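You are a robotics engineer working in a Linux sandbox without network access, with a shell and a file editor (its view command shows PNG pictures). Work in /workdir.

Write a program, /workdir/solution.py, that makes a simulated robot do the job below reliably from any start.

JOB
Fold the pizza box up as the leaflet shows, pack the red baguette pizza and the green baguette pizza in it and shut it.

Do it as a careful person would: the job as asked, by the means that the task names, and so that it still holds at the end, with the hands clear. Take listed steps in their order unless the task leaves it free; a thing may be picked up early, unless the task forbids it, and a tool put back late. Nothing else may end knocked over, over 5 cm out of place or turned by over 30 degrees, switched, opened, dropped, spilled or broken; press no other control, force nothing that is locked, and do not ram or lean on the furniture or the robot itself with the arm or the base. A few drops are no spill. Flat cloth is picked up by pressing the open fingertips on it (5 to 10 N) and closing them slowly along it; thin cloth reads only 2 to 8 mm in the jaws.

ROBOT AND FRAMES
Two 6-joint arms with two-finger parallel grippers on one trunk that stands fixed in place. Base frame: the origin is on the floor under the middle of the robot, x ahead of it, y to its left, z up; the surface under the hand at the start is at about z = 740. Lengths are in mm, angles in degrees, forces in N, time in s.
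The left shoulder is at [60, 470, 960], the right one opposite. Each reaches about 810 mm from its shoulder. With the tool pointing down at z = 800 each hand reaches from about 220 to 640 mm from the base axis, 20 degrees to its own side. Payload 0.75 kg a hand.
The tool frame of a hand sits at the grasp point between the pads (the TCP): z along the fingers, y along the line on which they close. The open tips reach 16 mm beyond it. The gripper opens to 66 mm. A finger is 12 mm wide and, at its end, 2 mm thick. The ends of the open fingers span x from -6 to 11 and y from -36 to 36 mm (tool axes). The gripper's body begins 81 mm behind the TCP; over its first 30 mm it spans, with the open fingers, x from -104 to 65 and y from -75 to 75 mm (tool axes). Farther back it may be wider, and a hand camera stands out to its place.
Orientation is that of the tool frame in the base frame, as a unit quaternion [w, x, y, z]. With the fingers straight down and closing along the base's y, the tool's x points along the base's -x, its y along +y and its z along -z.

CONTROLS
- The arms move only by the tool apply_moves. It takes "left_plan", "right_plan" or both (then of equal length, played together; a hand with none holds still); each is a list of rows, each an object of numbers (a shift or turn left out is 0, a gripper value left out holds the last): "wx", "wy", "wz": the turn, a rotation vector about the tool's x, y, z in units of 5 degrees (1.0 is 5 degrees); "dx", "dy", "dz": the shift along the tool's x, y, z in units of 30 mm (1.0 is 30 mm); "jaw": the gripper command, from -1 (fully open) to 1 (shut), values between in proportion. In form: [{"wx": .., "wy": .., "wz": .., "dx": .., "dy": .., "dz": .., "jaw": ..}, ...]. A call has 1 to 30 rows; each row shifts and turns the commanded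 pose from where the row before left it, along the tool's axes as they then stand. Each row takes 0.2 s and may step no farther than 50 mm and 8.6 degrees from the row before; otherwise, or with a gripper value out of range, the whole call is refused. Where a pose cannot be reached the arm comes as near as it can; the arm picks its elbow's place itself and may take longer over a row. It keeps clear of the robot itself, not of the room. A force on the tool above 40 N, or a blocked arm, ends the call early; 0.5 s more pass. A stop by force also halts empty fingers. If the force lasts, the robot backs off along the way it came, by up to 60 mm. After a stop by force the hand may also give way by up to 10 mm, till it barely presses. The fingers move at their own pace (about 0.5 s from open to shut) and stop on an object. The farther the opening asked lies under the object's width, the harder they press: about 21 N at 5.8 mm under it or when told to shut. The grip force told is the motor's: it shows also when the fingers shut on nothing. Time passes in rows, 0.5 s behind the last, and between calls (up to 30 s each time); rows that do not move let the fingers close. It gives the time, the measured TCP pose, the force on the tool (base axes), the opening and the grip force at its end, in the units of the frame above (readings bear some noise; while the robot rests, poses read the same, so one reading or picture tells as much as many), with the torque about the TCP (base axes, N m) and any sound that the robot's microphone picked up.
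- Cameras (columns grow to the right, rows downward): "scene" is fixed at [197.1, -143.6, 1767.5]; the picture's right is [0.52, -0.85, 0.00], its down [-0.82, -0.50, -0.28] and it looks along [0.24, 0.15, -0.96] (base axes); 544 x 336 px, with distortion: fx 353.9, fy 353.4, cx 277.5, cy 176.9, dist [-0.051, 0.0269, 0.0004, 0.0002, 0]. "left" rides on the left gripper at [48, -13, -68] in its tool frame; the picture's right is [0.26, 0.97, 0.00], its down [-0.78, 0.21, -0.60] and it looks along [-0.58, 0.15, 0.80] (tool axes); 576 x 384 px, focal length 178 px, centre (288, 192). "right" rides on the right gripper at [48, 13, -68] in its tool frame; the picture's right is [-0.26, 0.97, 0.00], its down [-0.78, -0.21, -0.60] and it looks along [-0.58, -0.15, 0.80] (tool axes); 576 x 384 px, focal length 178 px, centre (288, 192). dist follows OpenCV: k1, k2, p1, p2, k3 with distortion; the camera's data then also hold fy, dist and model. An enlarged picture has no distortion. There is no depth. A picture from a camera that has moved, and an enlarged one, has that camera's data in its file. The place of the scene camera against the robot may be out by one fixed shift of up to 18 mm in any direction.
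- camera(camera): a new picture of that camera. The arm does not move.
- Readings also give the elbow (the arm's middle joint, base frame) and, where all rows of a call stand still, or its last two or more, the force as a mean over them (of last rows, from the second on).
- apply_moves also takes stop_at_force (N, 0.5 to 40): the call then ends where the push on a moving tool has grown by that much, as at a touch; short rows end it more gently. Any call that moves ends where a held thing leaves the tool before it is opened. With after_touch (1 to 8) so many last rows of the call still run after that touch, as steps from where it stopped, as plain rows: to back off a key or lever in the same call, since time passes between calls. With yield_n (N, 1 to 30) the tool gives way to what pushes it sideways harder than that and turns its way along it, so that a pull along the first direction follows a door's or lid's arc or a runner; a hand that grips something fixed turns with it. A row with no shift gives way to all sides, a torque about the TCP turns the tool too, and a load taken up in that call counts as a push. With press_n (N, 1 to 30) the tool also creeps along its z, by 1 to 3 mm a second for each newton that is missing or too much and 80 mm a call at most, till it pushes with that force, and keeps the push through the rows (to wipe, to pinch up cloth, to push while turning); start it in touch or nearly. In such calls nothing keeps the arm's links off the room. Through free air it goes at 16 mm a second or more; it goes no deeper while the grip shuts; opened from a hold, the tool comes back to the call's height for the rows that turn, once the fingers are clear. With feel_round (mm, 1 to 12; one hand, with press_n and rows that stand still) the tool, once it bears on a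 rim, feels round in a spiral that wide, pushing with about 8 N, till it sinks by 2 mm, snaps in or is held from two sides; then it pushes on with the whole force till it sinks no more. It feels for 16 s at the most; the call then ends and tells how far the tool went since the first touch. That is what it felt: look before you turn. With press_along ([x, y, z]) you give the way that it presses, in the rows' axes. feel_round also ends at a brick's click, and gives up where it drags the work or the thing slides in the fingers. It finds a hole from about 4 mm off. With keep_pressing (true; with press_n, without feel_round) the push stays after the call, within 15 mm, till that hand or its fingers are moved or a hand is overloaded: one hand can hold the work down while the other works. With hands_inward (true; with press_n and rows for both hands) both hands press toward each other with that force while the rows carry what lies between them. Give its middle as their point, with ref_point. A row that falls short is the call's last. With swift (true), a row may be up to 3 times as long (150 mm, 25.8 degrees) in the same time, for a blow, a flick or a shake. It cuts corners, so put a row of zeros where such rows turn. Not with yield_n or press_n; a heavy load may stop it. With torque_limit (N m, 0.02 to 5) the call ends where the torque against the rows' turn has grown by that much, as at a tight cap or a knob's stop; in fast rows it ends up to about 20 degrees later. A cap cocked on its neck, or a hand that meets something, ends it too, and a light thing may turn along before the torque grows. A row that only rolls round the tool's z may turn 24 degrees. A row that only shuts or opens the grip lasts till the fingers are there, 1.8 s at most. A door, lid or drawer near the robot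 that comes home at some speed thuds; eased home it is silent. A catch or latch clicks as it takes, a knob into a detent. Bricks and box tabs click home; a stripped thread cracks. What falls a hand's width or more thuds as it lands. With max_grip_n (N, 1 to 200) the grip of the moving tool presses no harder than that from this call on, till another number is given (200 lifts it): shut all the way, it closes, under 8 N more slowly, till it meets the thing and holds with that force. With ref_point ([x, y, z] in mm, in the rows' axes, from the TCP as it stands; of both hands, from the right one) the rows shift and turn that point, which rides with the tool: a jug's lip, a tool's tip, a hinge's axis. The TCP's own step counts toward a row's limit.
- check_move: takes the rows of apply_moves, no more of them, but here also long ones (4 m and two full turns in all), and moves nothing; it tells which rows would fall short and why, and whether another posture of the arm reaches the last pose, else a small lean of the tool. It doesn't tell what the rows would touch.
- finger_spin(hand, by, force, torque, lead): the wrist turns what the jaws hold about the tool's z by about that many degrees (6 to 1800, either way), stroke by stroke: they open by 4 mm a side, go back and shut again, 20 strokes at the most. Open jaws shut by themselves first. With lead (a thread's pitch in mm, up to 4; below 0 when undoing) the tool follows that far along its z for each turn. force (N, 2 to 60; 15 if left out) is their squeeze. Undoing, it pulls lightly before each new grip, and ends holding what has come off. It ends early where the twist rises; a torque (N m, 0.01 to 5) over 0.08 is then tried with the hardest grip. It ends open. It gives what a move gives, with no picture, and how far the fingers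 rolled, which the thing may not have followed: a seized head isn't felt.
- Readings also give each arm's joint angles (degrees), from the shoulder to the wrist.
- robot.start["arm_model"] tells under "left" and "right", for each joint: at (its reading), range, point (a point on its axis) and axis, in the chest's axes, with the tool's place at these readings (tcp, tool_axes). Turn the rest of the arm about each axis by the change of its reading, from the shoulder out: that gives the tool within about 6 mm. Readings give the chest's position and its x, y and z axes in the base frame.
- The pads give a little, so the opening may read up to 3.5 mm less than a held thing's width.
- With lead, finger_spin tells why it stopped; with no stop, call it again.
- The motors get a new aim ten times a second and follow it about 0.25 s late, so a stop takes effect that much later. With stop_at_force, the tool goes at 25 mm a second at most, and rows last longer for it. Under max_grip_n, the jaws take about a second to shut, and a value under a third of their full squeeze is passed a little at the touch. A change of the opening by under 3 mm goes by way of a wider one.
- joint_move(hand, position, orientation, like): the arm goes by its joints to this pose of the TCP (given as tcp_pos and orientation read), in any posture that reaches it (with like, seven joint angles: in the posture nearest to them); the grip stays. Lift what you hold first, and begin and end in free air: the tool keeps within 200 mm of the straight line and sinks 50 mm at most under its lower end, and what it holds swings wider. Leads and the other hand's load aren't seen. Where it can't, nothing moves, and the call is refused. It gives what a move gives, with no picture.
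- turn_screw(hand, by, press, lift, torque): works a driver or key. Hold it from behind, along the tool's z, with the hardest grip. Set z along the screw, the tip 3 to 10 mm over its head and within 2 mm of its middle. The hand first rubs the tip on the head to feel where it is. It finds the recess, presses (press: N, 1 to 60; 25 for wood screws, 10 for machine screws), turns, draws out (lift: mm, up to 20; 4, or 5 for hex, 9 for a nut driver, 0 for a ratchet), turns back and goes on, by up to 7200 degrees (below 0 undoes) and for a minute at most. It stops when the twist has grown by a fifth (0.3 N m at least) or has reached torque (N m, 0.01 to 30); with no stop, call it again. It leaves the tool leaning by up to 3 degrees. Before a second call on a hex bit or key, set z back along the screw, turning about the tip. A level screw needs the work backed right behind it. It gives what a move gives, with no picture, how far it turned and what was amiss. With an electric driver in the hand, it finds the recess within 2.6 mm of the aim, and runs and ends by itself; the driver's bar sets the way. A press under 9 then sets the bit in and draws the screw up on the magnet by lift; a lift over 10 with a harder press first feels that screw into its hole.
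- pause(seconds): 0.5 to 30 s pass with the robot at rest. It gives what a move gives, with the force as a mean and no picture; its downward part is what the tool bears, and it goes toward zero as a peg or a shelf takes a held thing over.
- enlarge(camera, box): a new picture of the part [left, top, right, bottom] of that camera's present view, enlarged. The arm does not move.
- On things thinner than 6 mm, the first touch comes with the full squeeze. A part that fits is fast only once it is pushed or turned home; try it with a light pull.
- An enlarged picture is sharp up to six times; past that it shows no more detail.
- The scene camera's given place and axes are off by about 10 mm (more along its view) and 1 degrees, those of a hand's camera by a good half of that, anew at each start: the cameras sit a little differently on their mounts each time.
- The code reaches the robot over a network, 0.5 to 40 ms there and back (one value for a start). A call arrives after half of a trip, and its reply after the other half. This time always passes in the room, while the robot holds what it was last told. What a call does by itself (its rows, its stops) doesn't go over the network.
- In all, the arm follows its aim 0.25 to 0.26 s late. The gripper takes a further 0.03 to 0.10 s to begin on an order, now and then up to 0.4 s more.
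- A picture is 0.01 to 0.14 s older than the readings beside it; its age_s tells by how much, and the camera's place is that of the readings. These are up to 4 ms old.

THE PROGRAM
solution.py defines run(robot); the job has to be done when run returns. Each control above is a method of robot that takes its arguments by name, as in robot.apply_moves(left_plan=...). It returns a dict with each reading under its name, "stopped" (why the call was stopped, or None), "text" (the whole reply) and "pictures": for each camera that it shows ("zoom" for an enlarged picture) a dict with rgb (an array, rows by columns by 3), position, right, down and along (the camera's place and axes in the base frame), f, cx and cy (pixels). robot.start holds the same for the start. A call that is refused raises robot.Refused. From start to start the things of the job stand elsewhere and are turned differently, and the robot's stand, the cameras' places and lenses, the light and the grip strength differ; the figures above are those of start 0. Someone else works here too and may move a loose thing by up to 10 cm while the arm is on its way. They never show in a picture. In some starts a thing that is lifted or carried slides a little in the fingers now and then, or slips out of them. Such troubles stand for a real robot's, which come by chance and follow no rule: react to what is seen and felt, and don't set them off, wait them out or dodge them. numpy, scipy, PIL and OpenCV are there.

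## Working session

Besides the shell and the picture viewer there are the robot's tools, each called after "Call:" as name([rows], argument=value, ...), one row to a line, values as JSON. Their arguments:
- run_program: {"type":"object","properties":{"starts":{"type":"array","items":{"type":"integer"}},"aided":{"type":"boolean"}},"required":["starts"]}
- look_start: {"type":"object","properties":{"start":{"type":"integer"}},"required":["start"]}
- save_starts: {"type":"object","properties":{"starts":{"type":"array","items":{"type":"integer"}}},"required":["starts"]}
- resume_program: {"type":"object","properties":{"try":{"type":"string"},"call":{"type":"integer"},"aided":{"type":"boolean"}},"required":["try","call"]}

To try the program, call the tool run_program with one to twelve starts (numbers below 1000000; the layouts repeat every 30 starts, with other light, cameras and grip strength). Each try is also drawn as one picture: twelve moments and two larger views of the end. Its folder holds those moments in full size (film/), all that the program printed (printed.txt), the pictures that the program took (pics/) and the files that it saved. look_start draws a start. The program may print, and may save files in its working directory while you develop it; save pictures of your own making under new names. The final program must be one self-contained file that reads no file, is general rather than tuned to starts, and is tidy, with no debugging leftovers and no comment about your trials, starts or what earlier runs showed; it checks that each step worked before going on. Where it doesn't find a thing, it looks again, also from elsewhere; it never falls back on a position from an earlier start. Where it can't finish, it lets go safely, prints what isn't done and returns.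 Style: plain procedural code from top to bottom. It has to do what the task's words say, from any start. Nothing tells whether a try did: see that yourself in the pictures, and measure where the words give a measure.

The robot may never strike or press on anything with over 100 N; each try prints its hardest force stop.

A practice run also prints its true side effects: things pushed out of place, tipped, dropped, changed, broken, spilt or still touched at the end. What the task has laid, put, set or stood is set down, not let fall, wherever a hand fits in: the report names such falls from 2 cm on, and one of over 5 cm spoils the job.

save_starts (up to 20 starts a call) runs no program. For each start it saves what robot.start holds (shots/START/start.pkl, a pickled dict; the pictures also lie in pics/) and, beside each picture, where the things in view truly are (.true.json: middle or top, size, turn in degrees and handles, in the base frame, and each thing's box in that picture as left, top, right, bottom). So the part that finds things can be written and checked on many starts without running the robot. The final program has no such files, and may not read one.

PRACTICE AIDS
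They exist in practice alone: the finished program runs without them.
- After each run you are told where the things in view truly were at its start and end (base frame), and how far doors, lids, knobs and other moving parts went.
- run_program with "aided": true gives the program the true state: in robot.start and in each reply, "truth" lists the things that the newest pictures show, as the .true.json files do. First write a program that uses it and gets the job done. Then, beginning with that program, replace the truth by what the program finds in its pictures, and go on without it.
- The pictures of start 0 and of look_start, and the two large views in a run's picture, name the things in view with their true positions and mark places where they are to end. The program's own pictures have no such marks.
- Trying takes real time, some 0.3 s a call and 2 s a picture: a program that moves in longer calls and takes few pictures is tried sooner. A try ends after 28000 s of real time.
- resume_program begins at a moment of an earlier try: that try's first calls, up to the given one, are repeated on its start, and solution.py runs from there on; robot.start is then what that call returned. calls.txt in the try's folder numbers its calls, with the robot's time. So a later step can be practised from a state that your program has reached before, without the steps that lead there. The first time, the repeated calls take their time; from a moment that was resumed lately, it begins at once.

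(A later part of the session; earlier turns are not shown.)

```bash
cd /workdir; cat w/core.py
```

```text
import re
from itertools import product

import cv2
import numpy as np
from scipy.optimize import least_squares
from scipy.spatial.distance import cdist
from scipy.spatial.transform import Rotation

HANDS = ('left', 'right')
SIGN = {'left': -1.0, 'right': 1.0}
TABLE = 740.0
CARD = 2.8
S = {}      # the robot, its last reply and what is known of the things
ARM = {}    # for each hand: calibration, wanted joint angles, last command


class Trouble(Exception):
    """A step that cannot be finished."""


# ---------------------------------------------------------------- geometry

def vec(*x):
    return np.array(x, float)


UP = vec(0, 0, 1)


def unit(v):
    return np.asarray(v, float) / np.linalg.norm(v)


def sin(deg):
    return np.sin(np.radians(deg))


def cos(deg):
    return np.cos(np.radians(deg))


def rot_x(a):
    c, s = cos(a), sin(a)
    return np.array([[1, 0, 0], [0, c, -s], [0, s, c]])


def rot_y(a):
    c, s = cos(a), sin(a)
    return np.array([[c, 0, s], [0, 1, 0], [-s, 0, c]])


def rot_z(a):
    c, s = cos(a), sin(a)
    return np.array([[c, -s, 0], [s, c, 0], [0, 0, 1]])


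def turn(w):
    """The matrix of a rotation vector in degrees."""
    return cv2.Rodrigues(np.radians(np.asarray(w, float)))[0]


def turn_of(R):
    return np.degrees(Rotation.from_matrix(R).as_rotvec())


def axes(z, y):
    """Tool axes with the fingers along z, closing as nearly along y as they can."""
    z = unit(z)
    y = unit(y - z * np.dot(y, z))
    return np.c_[np.cross(y, z), y, z]


def between(a, b, t):
    return a[0] + (b[0] - a[0]) * t, a[1] @ turn(turn_of(a[1].T @ b[1]) * t)


# ---------------------------------------------------------------- arm model

LIMITS = np.array([[-175, 175], [-104, 70], [18, 178], [-175, 175], [-105, 126], [-175, 175]], float)
DEADBAND = vec(0.25, 0.56, 0.47, 0.15, 0.12, 0.38)     # degrees lost to friction
STIFFNESS = vec(79, 246, 240, 54, 86, 17)              # N m / rad
HAND_LENGTH = 199.7


def shoulder(h):
    return vec(60, -470 * SIGN[h], 960)


def chain(root, q):
    """TCP, tool axes, elbow and wrist for six joint angles."""
    upper = rot_z(q[0]) @ rot_y(q[1])
    elbow = root + upper @ vec(60, 0, 300)
    fore = upper @ rot_y(q[2])
    wrist = elbow + fore[:, 2] * 300
    R = fore @ rot_z(q[3]) @ rot_y(q[4]) @ rot_z(q[5])
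    return wrist + R[:, 2] * HAND_LENGTH, R, elbow, wrist


def solve_chain(root, pose, near):
    """Joint angles for a pose and the margin to the nearest limit (negative: out of reach)."""
    d = pose[0] - pose[1][:, 2] * HAND_LENGTH - root
    r, far, upper = np.hypot(d[0], d[1]), np.linalg.norm(d), np.hypot(60, 300)
    bend = np.arccos(np.clip((far ** 2 - upper ** 2 - 300 ** 2) / (600 * upper), -1, 1))
    crank = np.arctan2(60, 300)
    lift = np.arctan2(r, d[2]) - np.arctan2(300 * np.sin(bend), upper + 300 * np.cos(bend)) - crank
    arm = np.degrees([np.arctan2(d[1], d[0]), lift, bend + crank])
    M = (rot_z(arm[0]) @ rot_y(arm[1] + arm[2])).T @ pose[1]
    options = [np.r_[arm, np.degrees([np.arctan2(s * M[1, 2], s * M[0, 2]), s * np.arccos(np.clip(M[2, 2], -1, 1)),
                                      np.arctan2(s * M[2, 1], -s * M[2, 0])])] for s in (1, -1)]
    room = lambda q: np.minimum(q - LIMITS[:, 0], LIMITS[:, 1] - q)
    q = min(options, key=lambda q: np.abs(q - near).sum() + 20 * np.maximum(8 - room(q)[3:], 0).sum())
    return np.clip(q, *LIMITS.T), min(np.delete(room(q), 2).min(), (upper + 299 - far) / 2)


def pose_of(h, q):
    return chain(ARM[h]['root'], q)[:2]


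def joints_for(h, pose, near=None):
    return solve_chain(ARM[h]['root'], pose, ARM[h]['q'] if near is None else near)


def read_pose(h):
    w, x, y, z = S['reply'][h + '_orientation']
    return vec(*S['reply'][h + '_tcp_pos']), Rotation.from_quat([x, y, z, w]).as_matrix()


def read_joints(h):
    j, s = S['reply'][h + '_joint angles'], SIGN[h]
    return vec(s * j[0], j[1], j[3], s * j[4], j[5], s * j[6])


def motor_joints(h):
    """The motors' angles, refined by the pose reading where the wrist allows it."""
    coarse = read_joints(h)
    fine = solve_chain(shoulder(h), read_pose(h), coarse)[0]
    return fine if np.abs(fine - coarse).max() < 1 else coarse


def true_pose(h):
    return pose_of(h, motor_joints(h) + ARM[h]['offset'])


def tip_now(h):
    p, R = true_pose(h)
    return p + R @ ARM[h]['tip']


def force(h):
    return vec(*S['reply'][h + '_ft_force'])


def torque(h):
    return vec(*S['reply'][h + '_wrist_torque']) * 1000


def give(h, q, push):
    """How far the joints give way (degrees) to the arm's weight and to a push of the tip."""
    root = ARM[h]['root']
    p, R, elbow, wrist = chain(root, q)
    fore = rot_z(q[0]) @ rot_y(q[1] + q[2])
    across = rot_z(q[0])[:, 1]
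    spin = np.array([UP, across, across, fore[:, 2], fore @ rot_z(q[3])[:, 1], R[:, 2]])
    origin = np.array([root, root, elbow, wrist, wrist, wrist])
    moment = lambda point, f: (np.cross(point - origin, f) * spin).sum(1)
    sag = moment(wrist + R[:, 2] * 90, -UP) * vec(0, 0.95 / 400, 0.55 / 300, 0.65 / 90, 0.35 / 90, 0)
    return sag - np.degrees(moment(p + R @ ARM[h]['tip'], push) / 1000 / STIFFNESS)


# ---------------------------------------------------------------- motion
# A way is a list of (joint angles, opening in mm or None, push of the tip in N or None).

def command(h, q, push):
    """The pose to command so that the soft arm really gets to q and pushes as asked."""
    a = ARM[h]
    a['lead'] = np.clip(a['lead'] + 4 * (q - a['q']), -DEADBAND, DEADBAND)
    a['q'] = q
    if push is not None:
        a['push'] = np.asarray(push, float)
    return chain(shoulder(h), q - a['offset'] + a['lead'] + a['bias'] - give(h, q, a['push']))[:2]


def rows_for(h, way):
    """The rows that play a way, and the hand's state after each."""
    rows, states = [], []
    for q, opening, push in way:
        a, b = ARM[h]['sent'], command(h, q, push)
        ARM[h]['sent'] = b
        shift, w = a[1].T @ (b[0] - a[0]) / 30, turn_of(a[1].T @ b[1]) / 5
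        row = dict(zip(('dx', 'dy', 'dz', 'wx', 'wy', 'wz'), map(float, np.r_[shift, w])))
        if opening is not None:
            row['jaw'] = float(np.clip(1 - opening / 33, -1, 1))
        rows.append(row)
        states.append(dict(ARM[h]))
    return rows, states


def resend(h):
    """Makes the robot's commanded pose the one noted here, by a joint move."""
    pose, q, s = ARM[h]['sent'], motor_joints(h), SIGN[h]
    x, y, z, w = Rotation.from_matrix(pose[1]).as_quat()
    S['reply'] = S['robot'].joint_move(hand=h, position=pose[0].tolist(), orientation=[float(v) for v in (w, x, y, z)],
                                       like=[float(v) for v in (s * q[0], q[1], 0, q[2], s * q[3], q[4], s * q[5])])


def anchor(h):
    """Starts afresh from where the hand is."""
    ARM[h].update(q=motor_joints(h) + ARM[h]['offset'], lead=np.zeros(6), bias=np.zeros(6), extra=np.zeros(3))
    ARM[h]['sent'] = command(h, ARM[h]['q'], np.zeros(3))
    resend(h)


def go(left=None, right=None, carrying=False, **options):
    """Plays the ways together. Card that slides out from between the fingers is no reason to stop."""
    ways = {h: list(w) for h, w in (('left', left), ('right', right)) if w}
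    count, done = max(map(len, ways.values())), 0
    for way in ways.values():
        way += [(way[-1][0], None, None)] * (count - len(way))
    while done < count:
        plans = {h: rows_for(h, way[done:done + 30]) for h, way in ways.items()}
        S['reply'] = S['robot'].apply_moves(**{h + '_plan': plans[h][0] for h in ways}, **options)
        hear()
        stop = S['reply']['stopped'] or ''
        if 'left the tool' in stop and not carrying:
            row = min(int(re.search(r'\d+|$', stop).group() or 30), 30, count - done)
            for h in ways:
                ARM[h].update(plans[h][1][row - 1])
                resend(h)
            done += row
        elif stop or 'short by' in S['reply']['text']:
            for h in HANDS:
                anchor(h)
            raise Trouble(f"the arm stopped: {stop or 'it fell short'}")
        else:
            done += 30


def hear():
    pass


def swing(h, *stops, opening=None):
    """A way through the stops that is straight in joint space."""
    way = []
    for q0, q1 in zip((ARM[h]['q'],) + stops, stops):
        n = int(np.abs(q1 - q0).max() / 9) + 1
        while True:
            qs = np.linspace(q0, q1, n + 1)
            poses = [pose_of(h, q) for q in qs]
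            if all(np.linalg.norm(a[0] - b[0]) < 32 and np.linalg.norm(turn_of(a[1].T @ b[1])) < 6
                   for a, b in zip(poses, poses[1:])):
                break
            n += 1 + n // 8
        way += [(q, opening, None) for q in qs[1:]]
    return way


def line(h, pose, opening=None, push=None, rows=1, after=None):
    """A straight way to the pose, over which the push changes evenly. It may go on from the end of another way."""
    q, _, old = after[-1] if after else (ARM[h]['q'], None, ARM[h]['push'])
    new = old if push is None else np.asarray(push, float)
    start, way = pose_of(h, q), list(after or [])
    size = max(np.linalg.norm(pose[0] - start[0]) / 28, np.linalg.norm(turn_of(start[1].T @ pose[1])) / 5.5,
               np.linalg.norm(new - old) / 9)
    n = max(rows, int(np.ceil(size)))
    for k in range(1, n + 1):
        q, margin = joints_for(h, between(start, pose, k / n), q)
        if margin < -8:
            raise Trouble(f'the {h} hand cannot reach {np.round(pose[0])}')
        way.append((q, opening, old + (new - old) * k / n))
    return way


def wanted(h):
    return pose_of(h, ARM[h]['q'])


def move(h, *poses, opening=None, push=None, rows=1, **options):
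    way = None
    for pose in poses:
        way = line(h, pose, opening, push, rows, way)
    go(**{h: way}, **options)


def shift(h, by, **how):
    p, R = wanted(h)
    move(h, (p + by, R), **how)


def at_tip(h, point, R):
    return point - R @ ARM[h]['tip'], R


def trim(h):
    """Learns what is left of the tracking error, in free air."""
    a = ARM[h]
    a['bias'] = np.clip(a['bias'] + a['q'] - a['offset'] - motor_joints(h), -1.5, 1.5)


def begin(robot):
    S.update(robot=robot, reply=robot.start, fold=dict.fromkeys(PANELS, 0.0), things=np.zeros((0, 4)))
    for h in HANDS:
        ARM[h] = dict(root=shoulder(h), offset=np.zeros(6), tip=vec(1, 0, 16))
        anchor(h)


def park_joints(h):
    return joints_for(h, (vec(330, -430 * SIGN[h], 1000), axes(-UP, vec(0, 1, 0))), np.zeros(6))[0]


# ---------------------------------------------------------------- the blank
# Box frame: u across the blank, v along it toward the lid, z up from the table.

HALF_OUTLINE = [
    (0, -207), (34, -207), (34, -209.8), (68, -209.8), (68, -207), (86, -207), (89, -156.6), (89, -150),
    (92.3, -150), (92.3, -96), (95.2, -96), (95.2, -153), (133, -153), (143, -133), (143, -93.3), (144.7, -93.3),
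    (144.7, 93.3), (143, 93.3), (143, 133), (133, 153), (95.2, 153), (95.2, 96), (92, 96), (92, 149.7),
    (87.2, 149.7), (87.2, 156), (98, 159), (106, 165), (114, 174), (123, 188), (132.8, 206), (132.8, 309.5),
    (87.2, 327), (87.2, 333), (83, 333.5), (71, 378.5), (0, 378.5)]
SLOT = [(32, -92.3), (32, -87.5), (69, -87.5), (69, -92.3), (32, -92.3)]


def blank_edges():
    """Points on the flat blank's edges, their outward normals, and whether they border a narrow cut."""
    points, normals, narrow = [], [], []
    for polygon in (HALF_OUTLINE, SLOT):
        for a, b in zip(np.array(polygon, float), np.array(polygon[1:], float)):
            length = np.linalg.norm(b - a)
            t = (b - a) / length
            for s in np.arange(4, length - 3, 6):
                for side in (1, -1):
                    points.append((side * (a + t * s)[0], (a + t * s)[1], CARD))
                    normals.append((side * t[1], -t[0], 0))
                    narrow.append(polygon is SLOT or (a[0] == b[0] and 91 < a[0] < 96))
    return np.array(points), np.array(normals), np.array(narrow)


def box_point(u, v, z):
    return S['box'][0] + S['box'][1] @ vec(u, v, z)


def box_dir(u, v, z):
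    return S['box'][1] @ vec(u, v, z)


def in_box(point):
    return (point - S['box'][0]) @ S['box'][1]


def box_pose(x):
    return vec(x[0], x[1], TABLE), rot_z(x[2])


def box_numbers():
    return vec(*S['box'][0][:2], np.degrees(np.arctan2(S['box'][1][1, 0], S['box'][1][0, 0])))


# ---------------------------------------------------------------- pictures

def picture(camera):
    """A new picture, with the place of its camera as well as it is known."""
    reply = S['robot'].camera(camera=camera)
    seen(reply)
    pic = dict(reply['pictures'][camera])
    pic['smooth'] = cv2.GaussianBlur(pic['rgb'].astype(np.float32), (0, 0), 0.7)
    u, _, vt = np.linalg.svd(np.array([pic['right'], pic['down'], pic['along']], float).T)
    pic['eye'] = vec(*pic['position']), u @ vt
    if camera in HANDS:
        pic['hand'], pic['joints'] = camera, motor_joints(camera)
        p, R = read_pose(camera)
        mount = ARM[camera].setdefault('mount', (R.T @ (pic['eye'][0] - p), R.T @ pic['eye'][1]))
        pic['eye'] = ride(true_pose(camera), mount)
    return pic


def seen(reply):
    pass


def ride(a, b):
    """The pose b, given in the frame a."""
    return a[0] + a[1] @ b[0], a[1] @ b[1]


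def inverse(a):
    return -a[1].T @ a[0], a[1].T


def nudged(a, x):
    return a[0] + x[:3], turn(x[3:6]) @ a[1]


def project(pic, eye, points):
    """Pixels of the points and their depths."""
    q = (points - eye[0]) @ eye[1]
    depth = np.maximum(q[:, 2], 1e-3)
    x, y = q[:, 0] / depth, q[:, 1] / depth
    if pic.get('dist') is not None:
        k1, k2, p1, p2, k3 = pic['dist']
        r2 = np.minimum(x * x + y * y, 1.5)
        g = 1 + k1 * r2 + k2 * r2 ** 2 + k3 * r2 ** 3
        x, y = x * g + 2 * p1 * x * y + p2 * (r2 + 2 * x * x), y * g + p1 * (r2 + 2 * y * y) + 2 * p2 * x * y
    return np.c_[pic['f'] * x + pic['cx'] - 0.5, pic.get('fy', pic['f']) * y + pic['cy'] - 0.5], q[:, 2]


MAP_X, MAP_Y, MAP_STEP = 100.0, -700.0, 4.0


def from_above(pic, z=TABLE):
    """The picture laid out on a level plane: rows along x, columns along y. Black where nothing is seen."""
    x, y = np.meshgrid(np.arange(MAP_X, 860, MAP_STEP), np.arange(MAP_Y, 860, MAP_STEP), indexing='ij')
    uv, depth = project(pic, pic['eye'], np.c_[x.ravel(), y.ravel(), np.full(x.size, z)])
    uv[depth < 20] = -99
    uv = np.clip(uv, -99, 9999).reshape(*x.shape, 2).astype(np.float32)
    return cv2.remap(pic['smooth'], uv[..., 0], uv[..., 1], cv2.INTER_LINEAR)


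def spot_blank(pic):
    """Rough x, y and turn of the flat blank, and how well it matches (1 at best)."""
    top = from_above(pic)
    bright = top.max(2) > 70
    paleness = top[..., 2] / np.maximum(top[..., 0], 1)
    card = np.where(bright, np.clip((paleness - 0.83) / 0.08, -1, 1), 0).astype(np.float32)
    card = np.pad(card, 100)
    outline = np.array(HALF_OUTLINE + [(-u, v) for u, v in HALF_OUTLINE[::-1]])
    best = (-1, None)
    for yaw in range(-60, 61, 3):
        inside = np.zeros((221, 221), np.uint8)
        cv2.fillPoly(inside, [np.int32(np.round(outline @ rot_z(yaw)[:2, :2].T / MAP_STEP + 110))[:, ::-1]], 1)
        disc = cv2.getStructuringElement(cv2.MORPH_ELLIPSE, (13, 13))
        rim = inside - cv2.erode(inside, disc)
        template = (0.3 * inside + rim - (cv2.dilate(inside, disc) - inside)).astype(np.float32)
        match = cv2.matchTemplate(card, template, cv2.TM_CCORR) / np.abs(template).sum()
        i, j = np.unravel_index(match.argmax(), match.shape)
        if match[i, j] > best[0]:
            best = match[i, j], vec(MAP_X + (i + 10) * MAP_STEP, MAP_Y + (j + 10) * MAP_STEP, yaw)
    return best[1], best[0]


def find_edges(pic, eye, points, normals, radius):
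    """Looks across each model edge for the step from card to something darker."""
    uv, depth = project(pic, eye, points)
    along = project(pic, eye, points + np.cross(normals, UP))[0] - uv
    across = np.c_[along[:, 1], -along[:, 0]]
    across /= np.linalg.norm(across, axis=1)[:, None] + 1e-9
    scale = (across * (project(pic, eye, points + normals)[0] - uv)).sum(1)
    across *= np.sign(scale)[:, None]
    s = np.arange(-radius - 2, radius + 2.01, 0.5)
    grid = np.clip(uv[:, None] + s[None, :, None] * across[:, None], -99, 9999).astype(np.float32)
    colour = cv2.remap(pic['smooth'], grid[..., 0], grid[..., 1], cv2.INTER_LINEAR, borderMode=cv2.BORDER_REPLICATE)
    fall, inner, s = colour[:, 3:-5, 2] - colour[:, 5:-3, 2], colour[:, :-8], s[4:-4]
    score = fall * (inner[..., 2] > 80) * (inner[..., 2] > 0.85 * inner[..., 0]) * (1 - 0.4 * np.abs(s) / radius)
    k, i = np.arange(len(uv)), score.argmax(1).clip(1, len(s) - 2)
    a, b, c = fall[k, i - 1], fall[k, i], fall[k, i + 1]
    off = s[i] + np.clip(0.25 * (a - c) / np.minimum(a - 2 * b + c, -1e-6), -0.5, 0.5)
    height, width = pic['smooth'].shape[:2]
    found = (depth > 25) & (uv > 3).all(1) & (uv < (width - 4, height - 4)).all(1)
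    found &= (score[k, i] > 7) & (np.abs(off) < radius - 0.6)
    return found, uv + across * off[:, None], across, np.abs(scale)


def misfit(pic, eye, match):
    points, pixels, across = match
    return ((project(pic, eye, points)[0] - pixels) * across).sum(1)


def match_blank(pic, box):
    """Fits the camera's pose to the flat blank. Gives that pose in the box frame and the edges that agree."""
    points, normals, narrow = blank_edges()
    start, x = ride(inverse(box), pic['eye']), np.zeros(6)
    for radius in (24, 16, 10, 6, 4, 2.5, 2.5):
        found, pixels, across, scale = find_edges(pic, nudged(start, x), points, normals, radius)
        found &= ~narrow | ((radius < 5) & (scale > 1))
        match = points[found], pixels[found], across[found]
        x = least_squares(lambda x: np.r_[misfit(pic, nudged(start, x), match) * 8 / radius, x[:3] / 20, x[3:] / 5],
                          x, loss='cauchy').x
    good = np.abs(misfit(pic, nudged(start, x), match)) < 1
    return nudged(start, x), tuple(m[good] for m in match)


# ---------------------------------------------------------------- calibration

def body_corners(pose):
    return np.array([(x, y, -81) for x in (-104, 65) for y in (-75, 75)]) @ pose[1].T + pose[0]


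def viewpoints(h, pic, count):
    """Postures, as unlike each other as can be, from which the hand's camera sees much of the blank's edge."""
    rng = np.random.default_rng(0)
    edge = blank_edges()[0][::4] @ S['box'][1].T + S['box'][0]
    options = []
    for _ in range(6000):
        z = rot_z(rng.uniform(0, 360)) @ rot_y(rng.uniform(0, 50)) @ -UP
        pose = (vec(rng.uniform(260, 500), S['box'][0][1] + rng.uniform(-220, 220), rng.uniform(830, 950)),
                axes(z, rot_z(rng.uniform(0, 360))[:, 0]))
        corners, eye = body_corners(pose), ride(pose, ARM[h]['mount'])
        if corners[:, 2].min() < 850 or corners[:, 0].max() > 570 or corners[:, 0].min() < 200 or eye[1][2, 2] > -0.65:
            continue
        q, margin = joints_for(h, pose, np.zeros(6))
        uv, depth = project(pic, eye, edge)
        free = (depth > 50) & (np.abs(uv[:, 0] - 288) < 280) & (uv[:, 1] > 5)
        free &= (uv[:, 1] < 130) | ((np.abs(uv[:, 0] - 288) < 60) & (uv[:, 1] < 380))
        if margin > 10 and abs(q[3]) < 80 and q[4] > 20 and abs(q[5]) < 150 and free.mean() > 0.3:
            options.append(q)
    weight = vec(2, 1, 1, 1.5, 1.5, 0.6)
    chosen = options[:1]
    while len(chosen) < min(count, len(options)):
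        chosen.append(max(options, key=lambda q: min(np.linalg.norm((q - c) * weight) for c in chosen)))
    return sorted(chosen, key=lambda q: q[5] * SIGN[h])


def adjust(pictures):
    """Joint offsets, shoulder places, camera mounts and the blank's pose that explain all the pictures."""
    first = box_numbers()
    spread = np.r_[30, 30, 10, np.tile([1.5] * 3 + [2.5] * 3 + [3] * 3 + [6] * 3 + [0.6] * 3, 2)]

    def parts(x, h):
        y = x[3 + 15 * HANDS.index(h):][:15]
        return y[:6], shoulder(h) + y[6:9], nudged(ARM[h]['mount'], y[9:])

    def errors(x, pic):
        offset, root, mount = parts(x, pic['hand'])
        eye = ride(chain(root, pic['joints'] + offset), mount)
        return misfit(pic, ride(inverse(box_pose(first + x[:3])), eye), pic['match'])

    x = np.zeros(len(spread))
    for softness in (4, 0.7):
        x = least_squares(lambda x: np.concatenate([errors(x, p) / softness for p in pictures] + [3 * x / spread]),
                          x, loss='soft_l1', x_scale=spread, max_nfev=15).x
    return {h: parts(x, h) for h in HANDS}, first + x[:3], [np.median(np.abs(errors(x, p))) for p in pictures]


def calibrate():
    go(left=swing('left', park_joints('left'), opening=66), right=swing('right', park_joints('right'), opening=66))
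    rough, _ = spot_blank(picture('scene'))
    S['box'] = box_pose(rough)
    pictures = []
    for h in HANDS:
        for q in viewpoints(h, picture(h), 9):
            go(**{h: swing(h, q) + [(q, None, None)]})
            pic = picture(h)
            guesses = [box_numbers() + (dx, dy, 0) for dx, dy in ((0, 0), (30, 0), (-30, 0), (0, 30), (0, -30))]
            eye, pic['match'] = max((match_blank(pic, box_pose(g)) for g in guesses), key=lambda t: len(t[1][0]))
            if len(pic['match'][0]) > 70:
                pictures.append(pic)
        go(**{h: swing(h, park_joints(h))})
    arms, box, errors = adjust(pictures)
    print('calibration', [len(p['match'][0]) for p in pictures], np.round(errors, 2), rough, box)
    S['box'] = box_pose(box)
    for h in HANDS:
        ARM[h]['offset'], ARM[h]['root'], ARM[h]['mount'] = arms[h]
        ARM[h]['q'] = ARM[h]['q'] + ARM[h]['offset']
```

```bash
cd /workdir; cat w/model.py; cat w/dev.py; cat w/mk2.sh; cat w/e23.py w/e24.py
```

```text
# ---------------------------------------------------------------- the box's panels

def mirrored(half):
    return half + [(-u, v) for u, v in half[::-1]]


def make_panels():
    """For each panel: its parent, the middle of its crease, the way it lies from there, and its flat outline."""
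    panels = {
        'base': (None, None, None, mirrored([(91.5, -96.5), (91.5, 96.5)])),
        'front wall': ('base', (0, -96.5), (0, -1), mirrored([(92.3, -150), (92.3, -96.5)])),
        'wall top': ('front wall', (0, -150), (0, -1), mirrored([(89, -156.6), (89, -150)])),
        'inner wall': ('wall top', (0, -156.6), (0, -1), mirrored(HALF_OUTLINE[1:7])),
        'back wall': ('base', (0, 96.5), (0, 1), mirrored([(92, 96.5), (92, 149.7)])),
        'lid': ('back wall', (0, 149.7), (0, 1), mirrored([(87.2, 149.7), (87.2, 333)])),
        'flap': ('lid', (0, 333), (0, 1), mirrored([(83, 333), (71, 378.5)]))}
    side = [(91.5, -93.3), (144.7, -93.3), (144.7, 93.3), (91.5, 93.3)]
    ear = [(143, 93.3), (143, 133), (133, 153), (95.2, 153), (95.2, 93.3)]
    for s, where in ((-1, 'near'), (1, 'far')):
        panels[where + ' side'] = 'base', (s * 91.5, 0), (s, 0), [(s * u, v) for u, v in side[::s]]
        panels[where + ' wing'] = 'lid', (s * 87.2, 250), (s, 0), [(s * u, v) for u, v in HALF_OUTLINE[25:33][::s]]
        for f, end in ((-1, ' front ear'), (1, ' back ear')):
            panels[where + end] = where + ' side', (s * 119, f * 93.3), (0, f), [(s * u, f * v) for u, v in ear[::s * f]]
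    return panels


PANELS = make_panels()


def family(name):
    """A panel and those that hang on it."""
    return [name] + [n for child in PANELS if PANELS[child][0] == name for n in family(child)]


def crease_frame(name, fold=None):
    """At the middle of a crease: x the way the panel would lie unfolded, z out of the parent's inner face."""
    parent, point, out, _ = PANELS[name]
    return ride(panel_pose(parent, fold), (vec(*point, CARD / 2), np.c_[vec(*out, 0), vec(-out[1], out[0], 0), UP]))


def panel_pose(name, fold=None):
    """Where a panel's flat coordinates lie now, or would lie with some folds changed."""
    parent, point, out, _ = PANELS[name]
    if parent is None:
        return S['box']
    R = turn(vec(out[1], -out[0], 0) * {**S['fold'], **(fold or {})}[name])
    point = vec(*point, CARD / 2)
    return ride(panel_pose(parent, fold), (point - R @ point, R))


def carried(pose, points):
    return np.asarray(points, float) @ pose[1].T + pose[0]


def panel_dots(name, step=10):
    """Points all over a flat panel."""
    outline = np.float32(PANELS[name][3])
    low, high = outline.min(0), outline.max(0)
    us, vs = (np.linspace(a, b, int((b - a) / step) + 2) for a, b in zip(low, high))
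    return np.array([(u, v, CARD / 2) for u in us for v in vs if cv2.pointPolygonTest(outline, (u, v), True) > -1])


DOTS = {name: panel_dots(name) for name in PANELS}


# ---------------------------------------------------------------- room to move in
# Hands, arms and obstacles are sets of balls: rows of x, y, z and radius.

FINGER = [(1.5, 1, 11, 5), (1, 5, -4, 10), (-7, 10, -22, 11), (9, 10, -22, 11), (-14, 16, -50, 15), (14, 16, -50, 15)]
PALM = ([(x, y, -86, 14) for x in (-6, 6) for y in (-62, -40, -20, 0, 20, 40, 62)]
        + [(x, y, z, 2) for x in (-17, 17) for y in (-74, 74) for z in (-74, -98)]
        + [(-5, 0, -118, 36), (-80, 0, -120, 26), (-100, 0, -122, 26), (0, 0, -165, 36)])
FINGERS = 2 * len(FINGER)


def balls(h, q, opening):
    p, R, elbow, wrist = chain(ARM[h]['root'], q)
    hand = np.array([(x, s * (opening / 2 + y), z, r) for s in (1, -1) for x, y, z, r in FINGER]
                    + PALM + [(52, 13 * SIGN[h], -86, 15)])
    hand[:, :3] = carried((p, R), hand[:, :3])
    return np.r_[hand, np.c_[np.linspace(wrist, elbow, 6), np.full(6, 42)]]


def balls_now(h):
    return balls(h, ARM[h]['q'], S['reply'][h + '_opening'])


def other(h):
    return HANDS[1 - HANDS.index(h)]


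def gap(a, b):
    return (cdist(a[:, :3], b[:, :3]) - a[:, 3:] - b[:, 3]).min()


def obstacles(without=()):
    """The box, less some panels, and the other things on the table."""
    dots = np.concatenate([carried(panel_pose(n), DOTS[n]) for n in PANELS if n == 'base' or n not in without])
    dots = dots[dots[:, 2] > TABLE + 4]
    return np.r_[np.c_[dots, np.full(len(dots), 2)], S['things']]


def room(body, things):
    """How far balls are from the table, the robot's own plinth and the things."""
    x, _, z, r = body.T
    plinth = np.hypot(np.maximum(x - 178, 0), np.maximum(z - 840, 0)) - r
    return min((z - r - TABLE).min(), plinth.min(), gap(body, things))


def rate(h, plan, things, spared):
    """Ease (about 12 at best, under 0 if impossible), swept balls and first joint angles of a plan.

    A plan is a list of (pose, opening). The arm must stay clear of the things, the fingers only of the spared ones."""
    steps = plan[:1]
    for (a, _), (b, opening) in zip(plan, plan[1:]):
        n = int(max(np.linalg.norm(b[0] - a[0]) / 70, np.linalg.norm(turn_of(a[1].T @ b[1])) / 20)) + 1
        steps += [(between(a, b, k / n), opening) for k in range(1, n + 1)]
    q, ease, swept, qs = vec(0, 0, 90, 0, 60, 0), 12, [], []
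    for pose, opening in steps:
        q, margin = joints_for(h, pose, q)
        ease = min(ease, margin, abs(q[4]) - 8, 60 - np.abs(q - qs[-1]).max() if qs else 12)
        if ease < 0:
            return ease - 100, None, None
        qs.append(q)
        swept.append(balls(h, q, opening))
    ease = min(ease, room(np.concatenate([body[FINGERS:] for body in swept]), things) + 2,
               gap(np.concatenate([body[:FINGERS] for body in swept]), spared) + 4)
    return ease, np.concatenate(swept), qs[0]


def ranked(options, moving=(), touched=()):
    """Options are (hand, cost, plan, anything). Gives (merit, option, balls, joint angles), the best first."""
    found, things, spared = [], obstacles(moving), obstacles((*moving, *touched))
    for option in options:
        ease, swept, q = rate(option[0], option[2], things, spared)
        if ease > 0:
            found.append((ease - option[1], option, swept, q))
    return sorted(found, key=lambda entry: -entry[0])


def choose(options, moving, touched=()):
    found = ranked(options, moving, touched)
    if not found:
        raise Trouble(f'no hand can get at the {moving[0]}')
    return found[0]


def travel(h, goal, opening):
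    """Brings the hand to the goal's joint angles, round the box, the things and the other arm."""
    things, start = np.r_[obstacles(), balls_now(other(h))], ARM[h]['q']
    free = lambda q: min(room(balls(h, q, o), things) for o in (opening, S['reply'][h + '_opening']))

    def raised(q, rise):
        p, R = pose_of(h, q)
        higher, margin = joints_for(h, (p + UP * rise, R), q)
        return [higher] if rise and margin > 2 and np.abs(higher - q).max() < 60 else []

    enough, best = min(25, free(start) - 1, free(goal) - 1), None
    for middle in ([], [park_joints(h)]):
        for rise in (0, 60, 130, 220):
            way = swing(h, *raised(start, rise), *middle, *raised(goal, rise), goal, opening=opening)
            least = min(free(q) for q, _, _ in way)
            if best is None or (best[0] < enough and least > best[0]):
                best = least, way
            if best[0] >= enough:
                break
        if best[0] >= enough:
            break
    if best[0] < min(enough, 5):
        raise Trouble(f'the {h} hand finds no free way')
    go(**{h: best[1] + [(goal, None, None)]})


def park(*hands):
    for h in hands or sorted(HANDS, key=lambda h: -wanted(h)[0][2]):
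        if np.abs(ARM[h]['q'] - park_joints(h)).max() > 1:
            ARM[h]['bias'] = np.zeros(6)
            travel(h, park_joints(h), 66)


def placed(frame, point, R, y=0):
    """The pose with axes R that has the lowest end of the fingers, y from their middle, at a point. All in a frame."""
    R = frame[1] @ R
    tip = vec(1.5 - 5.5 * np.clip(6 * R[2, 0], -1, 1), y, 16)
    return carried(frame, point) - R @ tip, R


def moved(pose, by):
    return pose[0] + by, pose[1]


def jaws_along_x(roll, lean, flip):
    """Fingers down and closing along x (the tool's y is flip * x), leaning about x, then rolled toward -x."""
    return rot_y(-roll) @ rot_x(lean) @ axes(-UP, vec(flip, 0, 0))


# ================================================================ DEV ONLY
import pickle, os, base64, zlib, traceback
np.set_printoptions(precision=1,suppress=True,linewidth=200)
TRUE={'near side':'left side','far side':'right side','near front ear':'left front ear','far front ear':'right front ear','near back ear':'left back ear','far back ear':'right back ear','front wall':'front wall','wall top':'wall top','inner wall':'inner wall','back wall':'back wall','lid':'lid','near wing':'left lid wing','far wing':'right lid wing','flap':'lid flap'}
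SHORT=dict(zip(TRUE,'ns fs nfe ffe nbe fbe F T I B lid nw fw flap'.split()))
D={'calls':0,'watch':0}
class Counted:
    def __init__(s,r): s.r=r; s.start=r.start; s.Refused=r.Refused
    def __getattr__(s,n):
        f=getattr(s.r,n)
        def g(**k):
            r=f(**k); D['calls']+=1; D['time']=r.get('time_s',D.get('time')); return r
        return g
def seen(reply):
    if 'truth' in reply:
        t=reply['truth']; t=t['things'] if isinstance(t,dict) else t
        D.setdefault('T',{}).update({x['name']:x for x in t}); D['fresh']={x['name'] for x in t}
_hear=hear
def hear():
    _hear(); r=S['reply']; seen(r)
    D.setdefault('log',[]).append(({h:(ARM[h]['q'],ARM[h]['push'],ARM[h]['tip'],ARM[h]['sent']) for h in HANDS},{k:v for k,v in r.items() if k not in ('pictures','truth')},S.get('box')))
    for l in r['text'].split('\n'):
        if not l.startswith(('left_','right_','time_s','chest')) and l.strip() and any(w in l for w in ('short','sound','click','hear','thud')): print('   TEXT',r['time_s'],l[:160])
    if r['stopped']: print('   STOP',r['time_s'],r['stopped'][:90])
def fb(h): return (force(h)@S['box'][1]).round(0).astype(int).tolist()
def tb(h): return in_box(tip_now(h))
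def zoom(at=None,size=240):
    sc=D.get('sc') or S['robot'].camera(camera='scene')['pictures']['scene']; D['sc']={k:v for k,v in sc.items() if k!='rgb'}
    eye=(vec(*sc['position']),np.array([sc['right'],sc['down'],sc['along']]).T); at=box_point(0,60,20) if at is None else at
    c,d=project(sc,eye,at[None]); c=c[0]; w=size*sc['f']/d[0]*1.6
    r=S['robot'].enlarge(camera='scene',box=[int(x) for x in (max(0,c[0]-w),max(0,c[1]-w*.62),min(544,c[0]+w),min(336,c[1]+w*.62))]); seen(r); return r
def truth_text(changed=False):
    if 'T' not in D: return ''
    T=D['T']; b=T.get('pizza box',{}); o=[]; last=D.setdefault('shown',{})
    for n,t in TRUE.items():
        k='pizza box '+t
        if k in T and (abs(T[k]['now']-last.get(n,0))>1.5 if changed else abs(T[k]['now'])>1.5): o.append(f"{SHORT[n]}={T[k]['now']:.0f}{'' if k in D['fresh'] else '?'}"); last[n]=T[k]['now']
    return ('' if changed else f"{[int(x) for x in b.get('centre',[])]} {b.get('yaw')} ")+(f"t{b.get('tilt')} " if b.get('tilt') else '')+' '.join(o)
def ints(x): return ','.join(str(int(round(v))) for v in x)
def watch(h,tag=''):
    if not D['watch']: return
    if D['watch']>1: zoom(tip_now(h),170)
    seen(S['reply'])
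    e=in_box(wanted(h)[0])-in_box(true_pose(h)[0])
    print(' ',h[0],tag if isinstance(tag,str) else round(tag),ints(tb(h)),'e',ints(e),'f',ints(fb(h)),'o',ints((S['reply'][h+'_opening'],S['reply'][h+'_finger_force'])),truth_text(True))
def true_box():
    T=D['T']; b=T['pizza box']; a=[];w=[]
    for n in ('front wall','back wall','near side','far side'):
        k='pizza box '+TRUE[n]
        if k in D['fresh'] and k in T:
            x=T[k]['axis']; d=PANELS[n][2]; a.append(np.degrees(np.arctan2(x[1],x[0])-np.arctan2(-d[0],d[1])))
            p=np.array(T[k]['pivot'][:2])-b['centre'][:2]; a.append(np.degrees(np.arctan2(p[1],p[0])-np.arctan2(d[1],d[0])))
    y=b['yaw']+np.mean([0]+[(x-b['yaw']+180)%360-180 for x in a])
    return vec(b['centre'][0],b['centre'][1],y)
def truth_look(tag=''):
    fresh=set()
    if tag!='start': seen(S['reply']); fresh=set(D['fresh'])
    park(); r=zoom(); D['fresh']|=fresh
    if 'delta' not in D: D['delta']=box_numbers()-true_box(); D['delta'][2]=0; print('delta',D['delta'])
    S['box']=box_pose(true_box()+D['delta'])
    for n,t in TRUE.items():
        if 'pizza box '+t in D['fresh']: S['fold'][n]=D['T']['pizza box '+t]['now']
    things=[]
    for n in ('red baguette pizza','green baguette pizza'):
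        t=D['T'].get(n)
        if t: things+=[np.r_[vec(*t['centre'])+rot_z(t['yaw'])@vec(0,y,-8),22] for y in (-55,-25,0,25,55)]
    S['things']=np.array(things+[(625+.58*z,y,740+z,30) for y in range(-30,420,40) for z in range(0,270,35)])
    D['looks']=D.get('looks',0)+1
    print('LOOK',tag,D['calls'],truth_text())
def look(): truth_look()
def checkpoint(i):
    S['reply']=S['robot'].pause(seconds=0.5)
    st=({k:v for k,v in S.items() if k not in ('robot','reply')},ARM,{k:v for k,v in D.items() if k!='log'},i)
    open(f"ck_{D['calls']}.txt",'w').write(base64.b64encode(zlib.compress(pickle.dumps(st))).decode()); print(f"[ck {i} call {D['calls']}]",end=' ')
def setup(robot):
    """calibrate, or take the cached calibration of this start"""
    begin(robot); seen(robot.start); key=tuple(robot.start['left_tcp_pos'])
    if key in CACHE:
        x=np.array(CACHE[key]); S['box']=box_pose(x[:3])
        for i,h in enumerate(HANDS):
            y=x[3+15*i:][:15]; ARM[h].update(offset=y[:6],root=y[6:9],mount=(y[9:12],turn(y[12:15])),q=ARM[h]['q']+y[:6])
        go(left=swing('left',park_joints('left'),opening=66),right=swing('right',park_joints('right'),opening=66))
    else:
        calibrate()
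        x=np.concatenate([box_numbers()]+[np.r_[ARM[h]['offset'],ARM[h]['root'],ARM[h]['mount'][0],turn_of(ARM[h]['mount'][1])] for h in HANDS])
        open('cache.txt','w').write(f'{key}:{np.round(x,3).tolist()},\n')
def run(robot):
    robot=Counted(robot); i=0
    try:
        if robot.start['time_s']>0:
            s,a,d,i=pickle.loads(zlib.decompress(base64.b64decode(CK))); S.update(s,robot=robot,reply=robot.start); ARM.update(a); D.update(d)
        else: setup(robot); truth_look('start')
        for k,(name,step,w) in list(enumerate(STEPS))[i:]:
            if k>i or i==0: checkpoint(k)
            D['watch']=w; print('STEP',name); n=D.get('looks',0); step()
            if D.get('looks',0)==n: look()
        checkpoint(len(STEPS))
    except Exception as e:
        print('EXC',repr(e),[(f.name,f.lineno) for f in traceback.extract_tb(e.__traceback__)][1:])
        try: zoom(); print(truth_text())
        except Exception: pass
    finally: pickle.dump(D.get('log'),open('log.pkl','wb'))
#!/bin/bash
# mk2.sh [runs/X/ck_N.txt] files...
cd /workdir; cat runs/*/cache.txt w/cache.txt 2>/dev/null | sort -u > /tmp/c.txt; cp /tmp/c.txt w/cache.txt
CK=""; if [[ $1 == *ck_* ]]; then CK=$(cat $1); shift; fi
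(cat w/core.py w/model.py; cat w/sight.py 2>/dev/null; cat w/steps.py w/dev.py; echo "CACHE={"; cat w/cache.txt; echo "}"; echo "CK='$CK'"; cat "$@") > solution.py; python3 -m py_compile solution.py
def lifts(n):
    for k in range(5):
        if S['fold'][n]<28: attempt(lift,n)
STEPS=[('lift far',lambda:lifts('far side'),1),('bend far',lambda:bend('far side',145),0),
('drag',lambda:drag(box_pose((425,110,0))),0),
('lift near',lambda:lifts('near side'),1),('bend near',lambda:bend('near side',145),1),
('drag',lambda:drag(box_pose((398,100,0))),0),
('fbe',lambda:fold_ear('far back ear'),0),('nbe',lambda:fold_ear('near back ear'),0),
('ffe',lambda:fold_ear('far front ear'),0),('nfe',lambda:fold_ear('near front ear'),0),
('str far',lambda:bend('far side',90),0),('str near',lambda:bend('near side',90),0),
('drag',lambda:drag(box_pose((382,98,0))),0),
('lift I',lambda:lifts('inner wall'),1),('bend I',lambda:bend('inner wall',90),1)]
STEPS=[('',None,0)]*13+[('lift I',lambda:lift('inner wall'),1),('drag',lambda:drag(box_pose((395,105,0))),0),('front',fold_front,1)]
```

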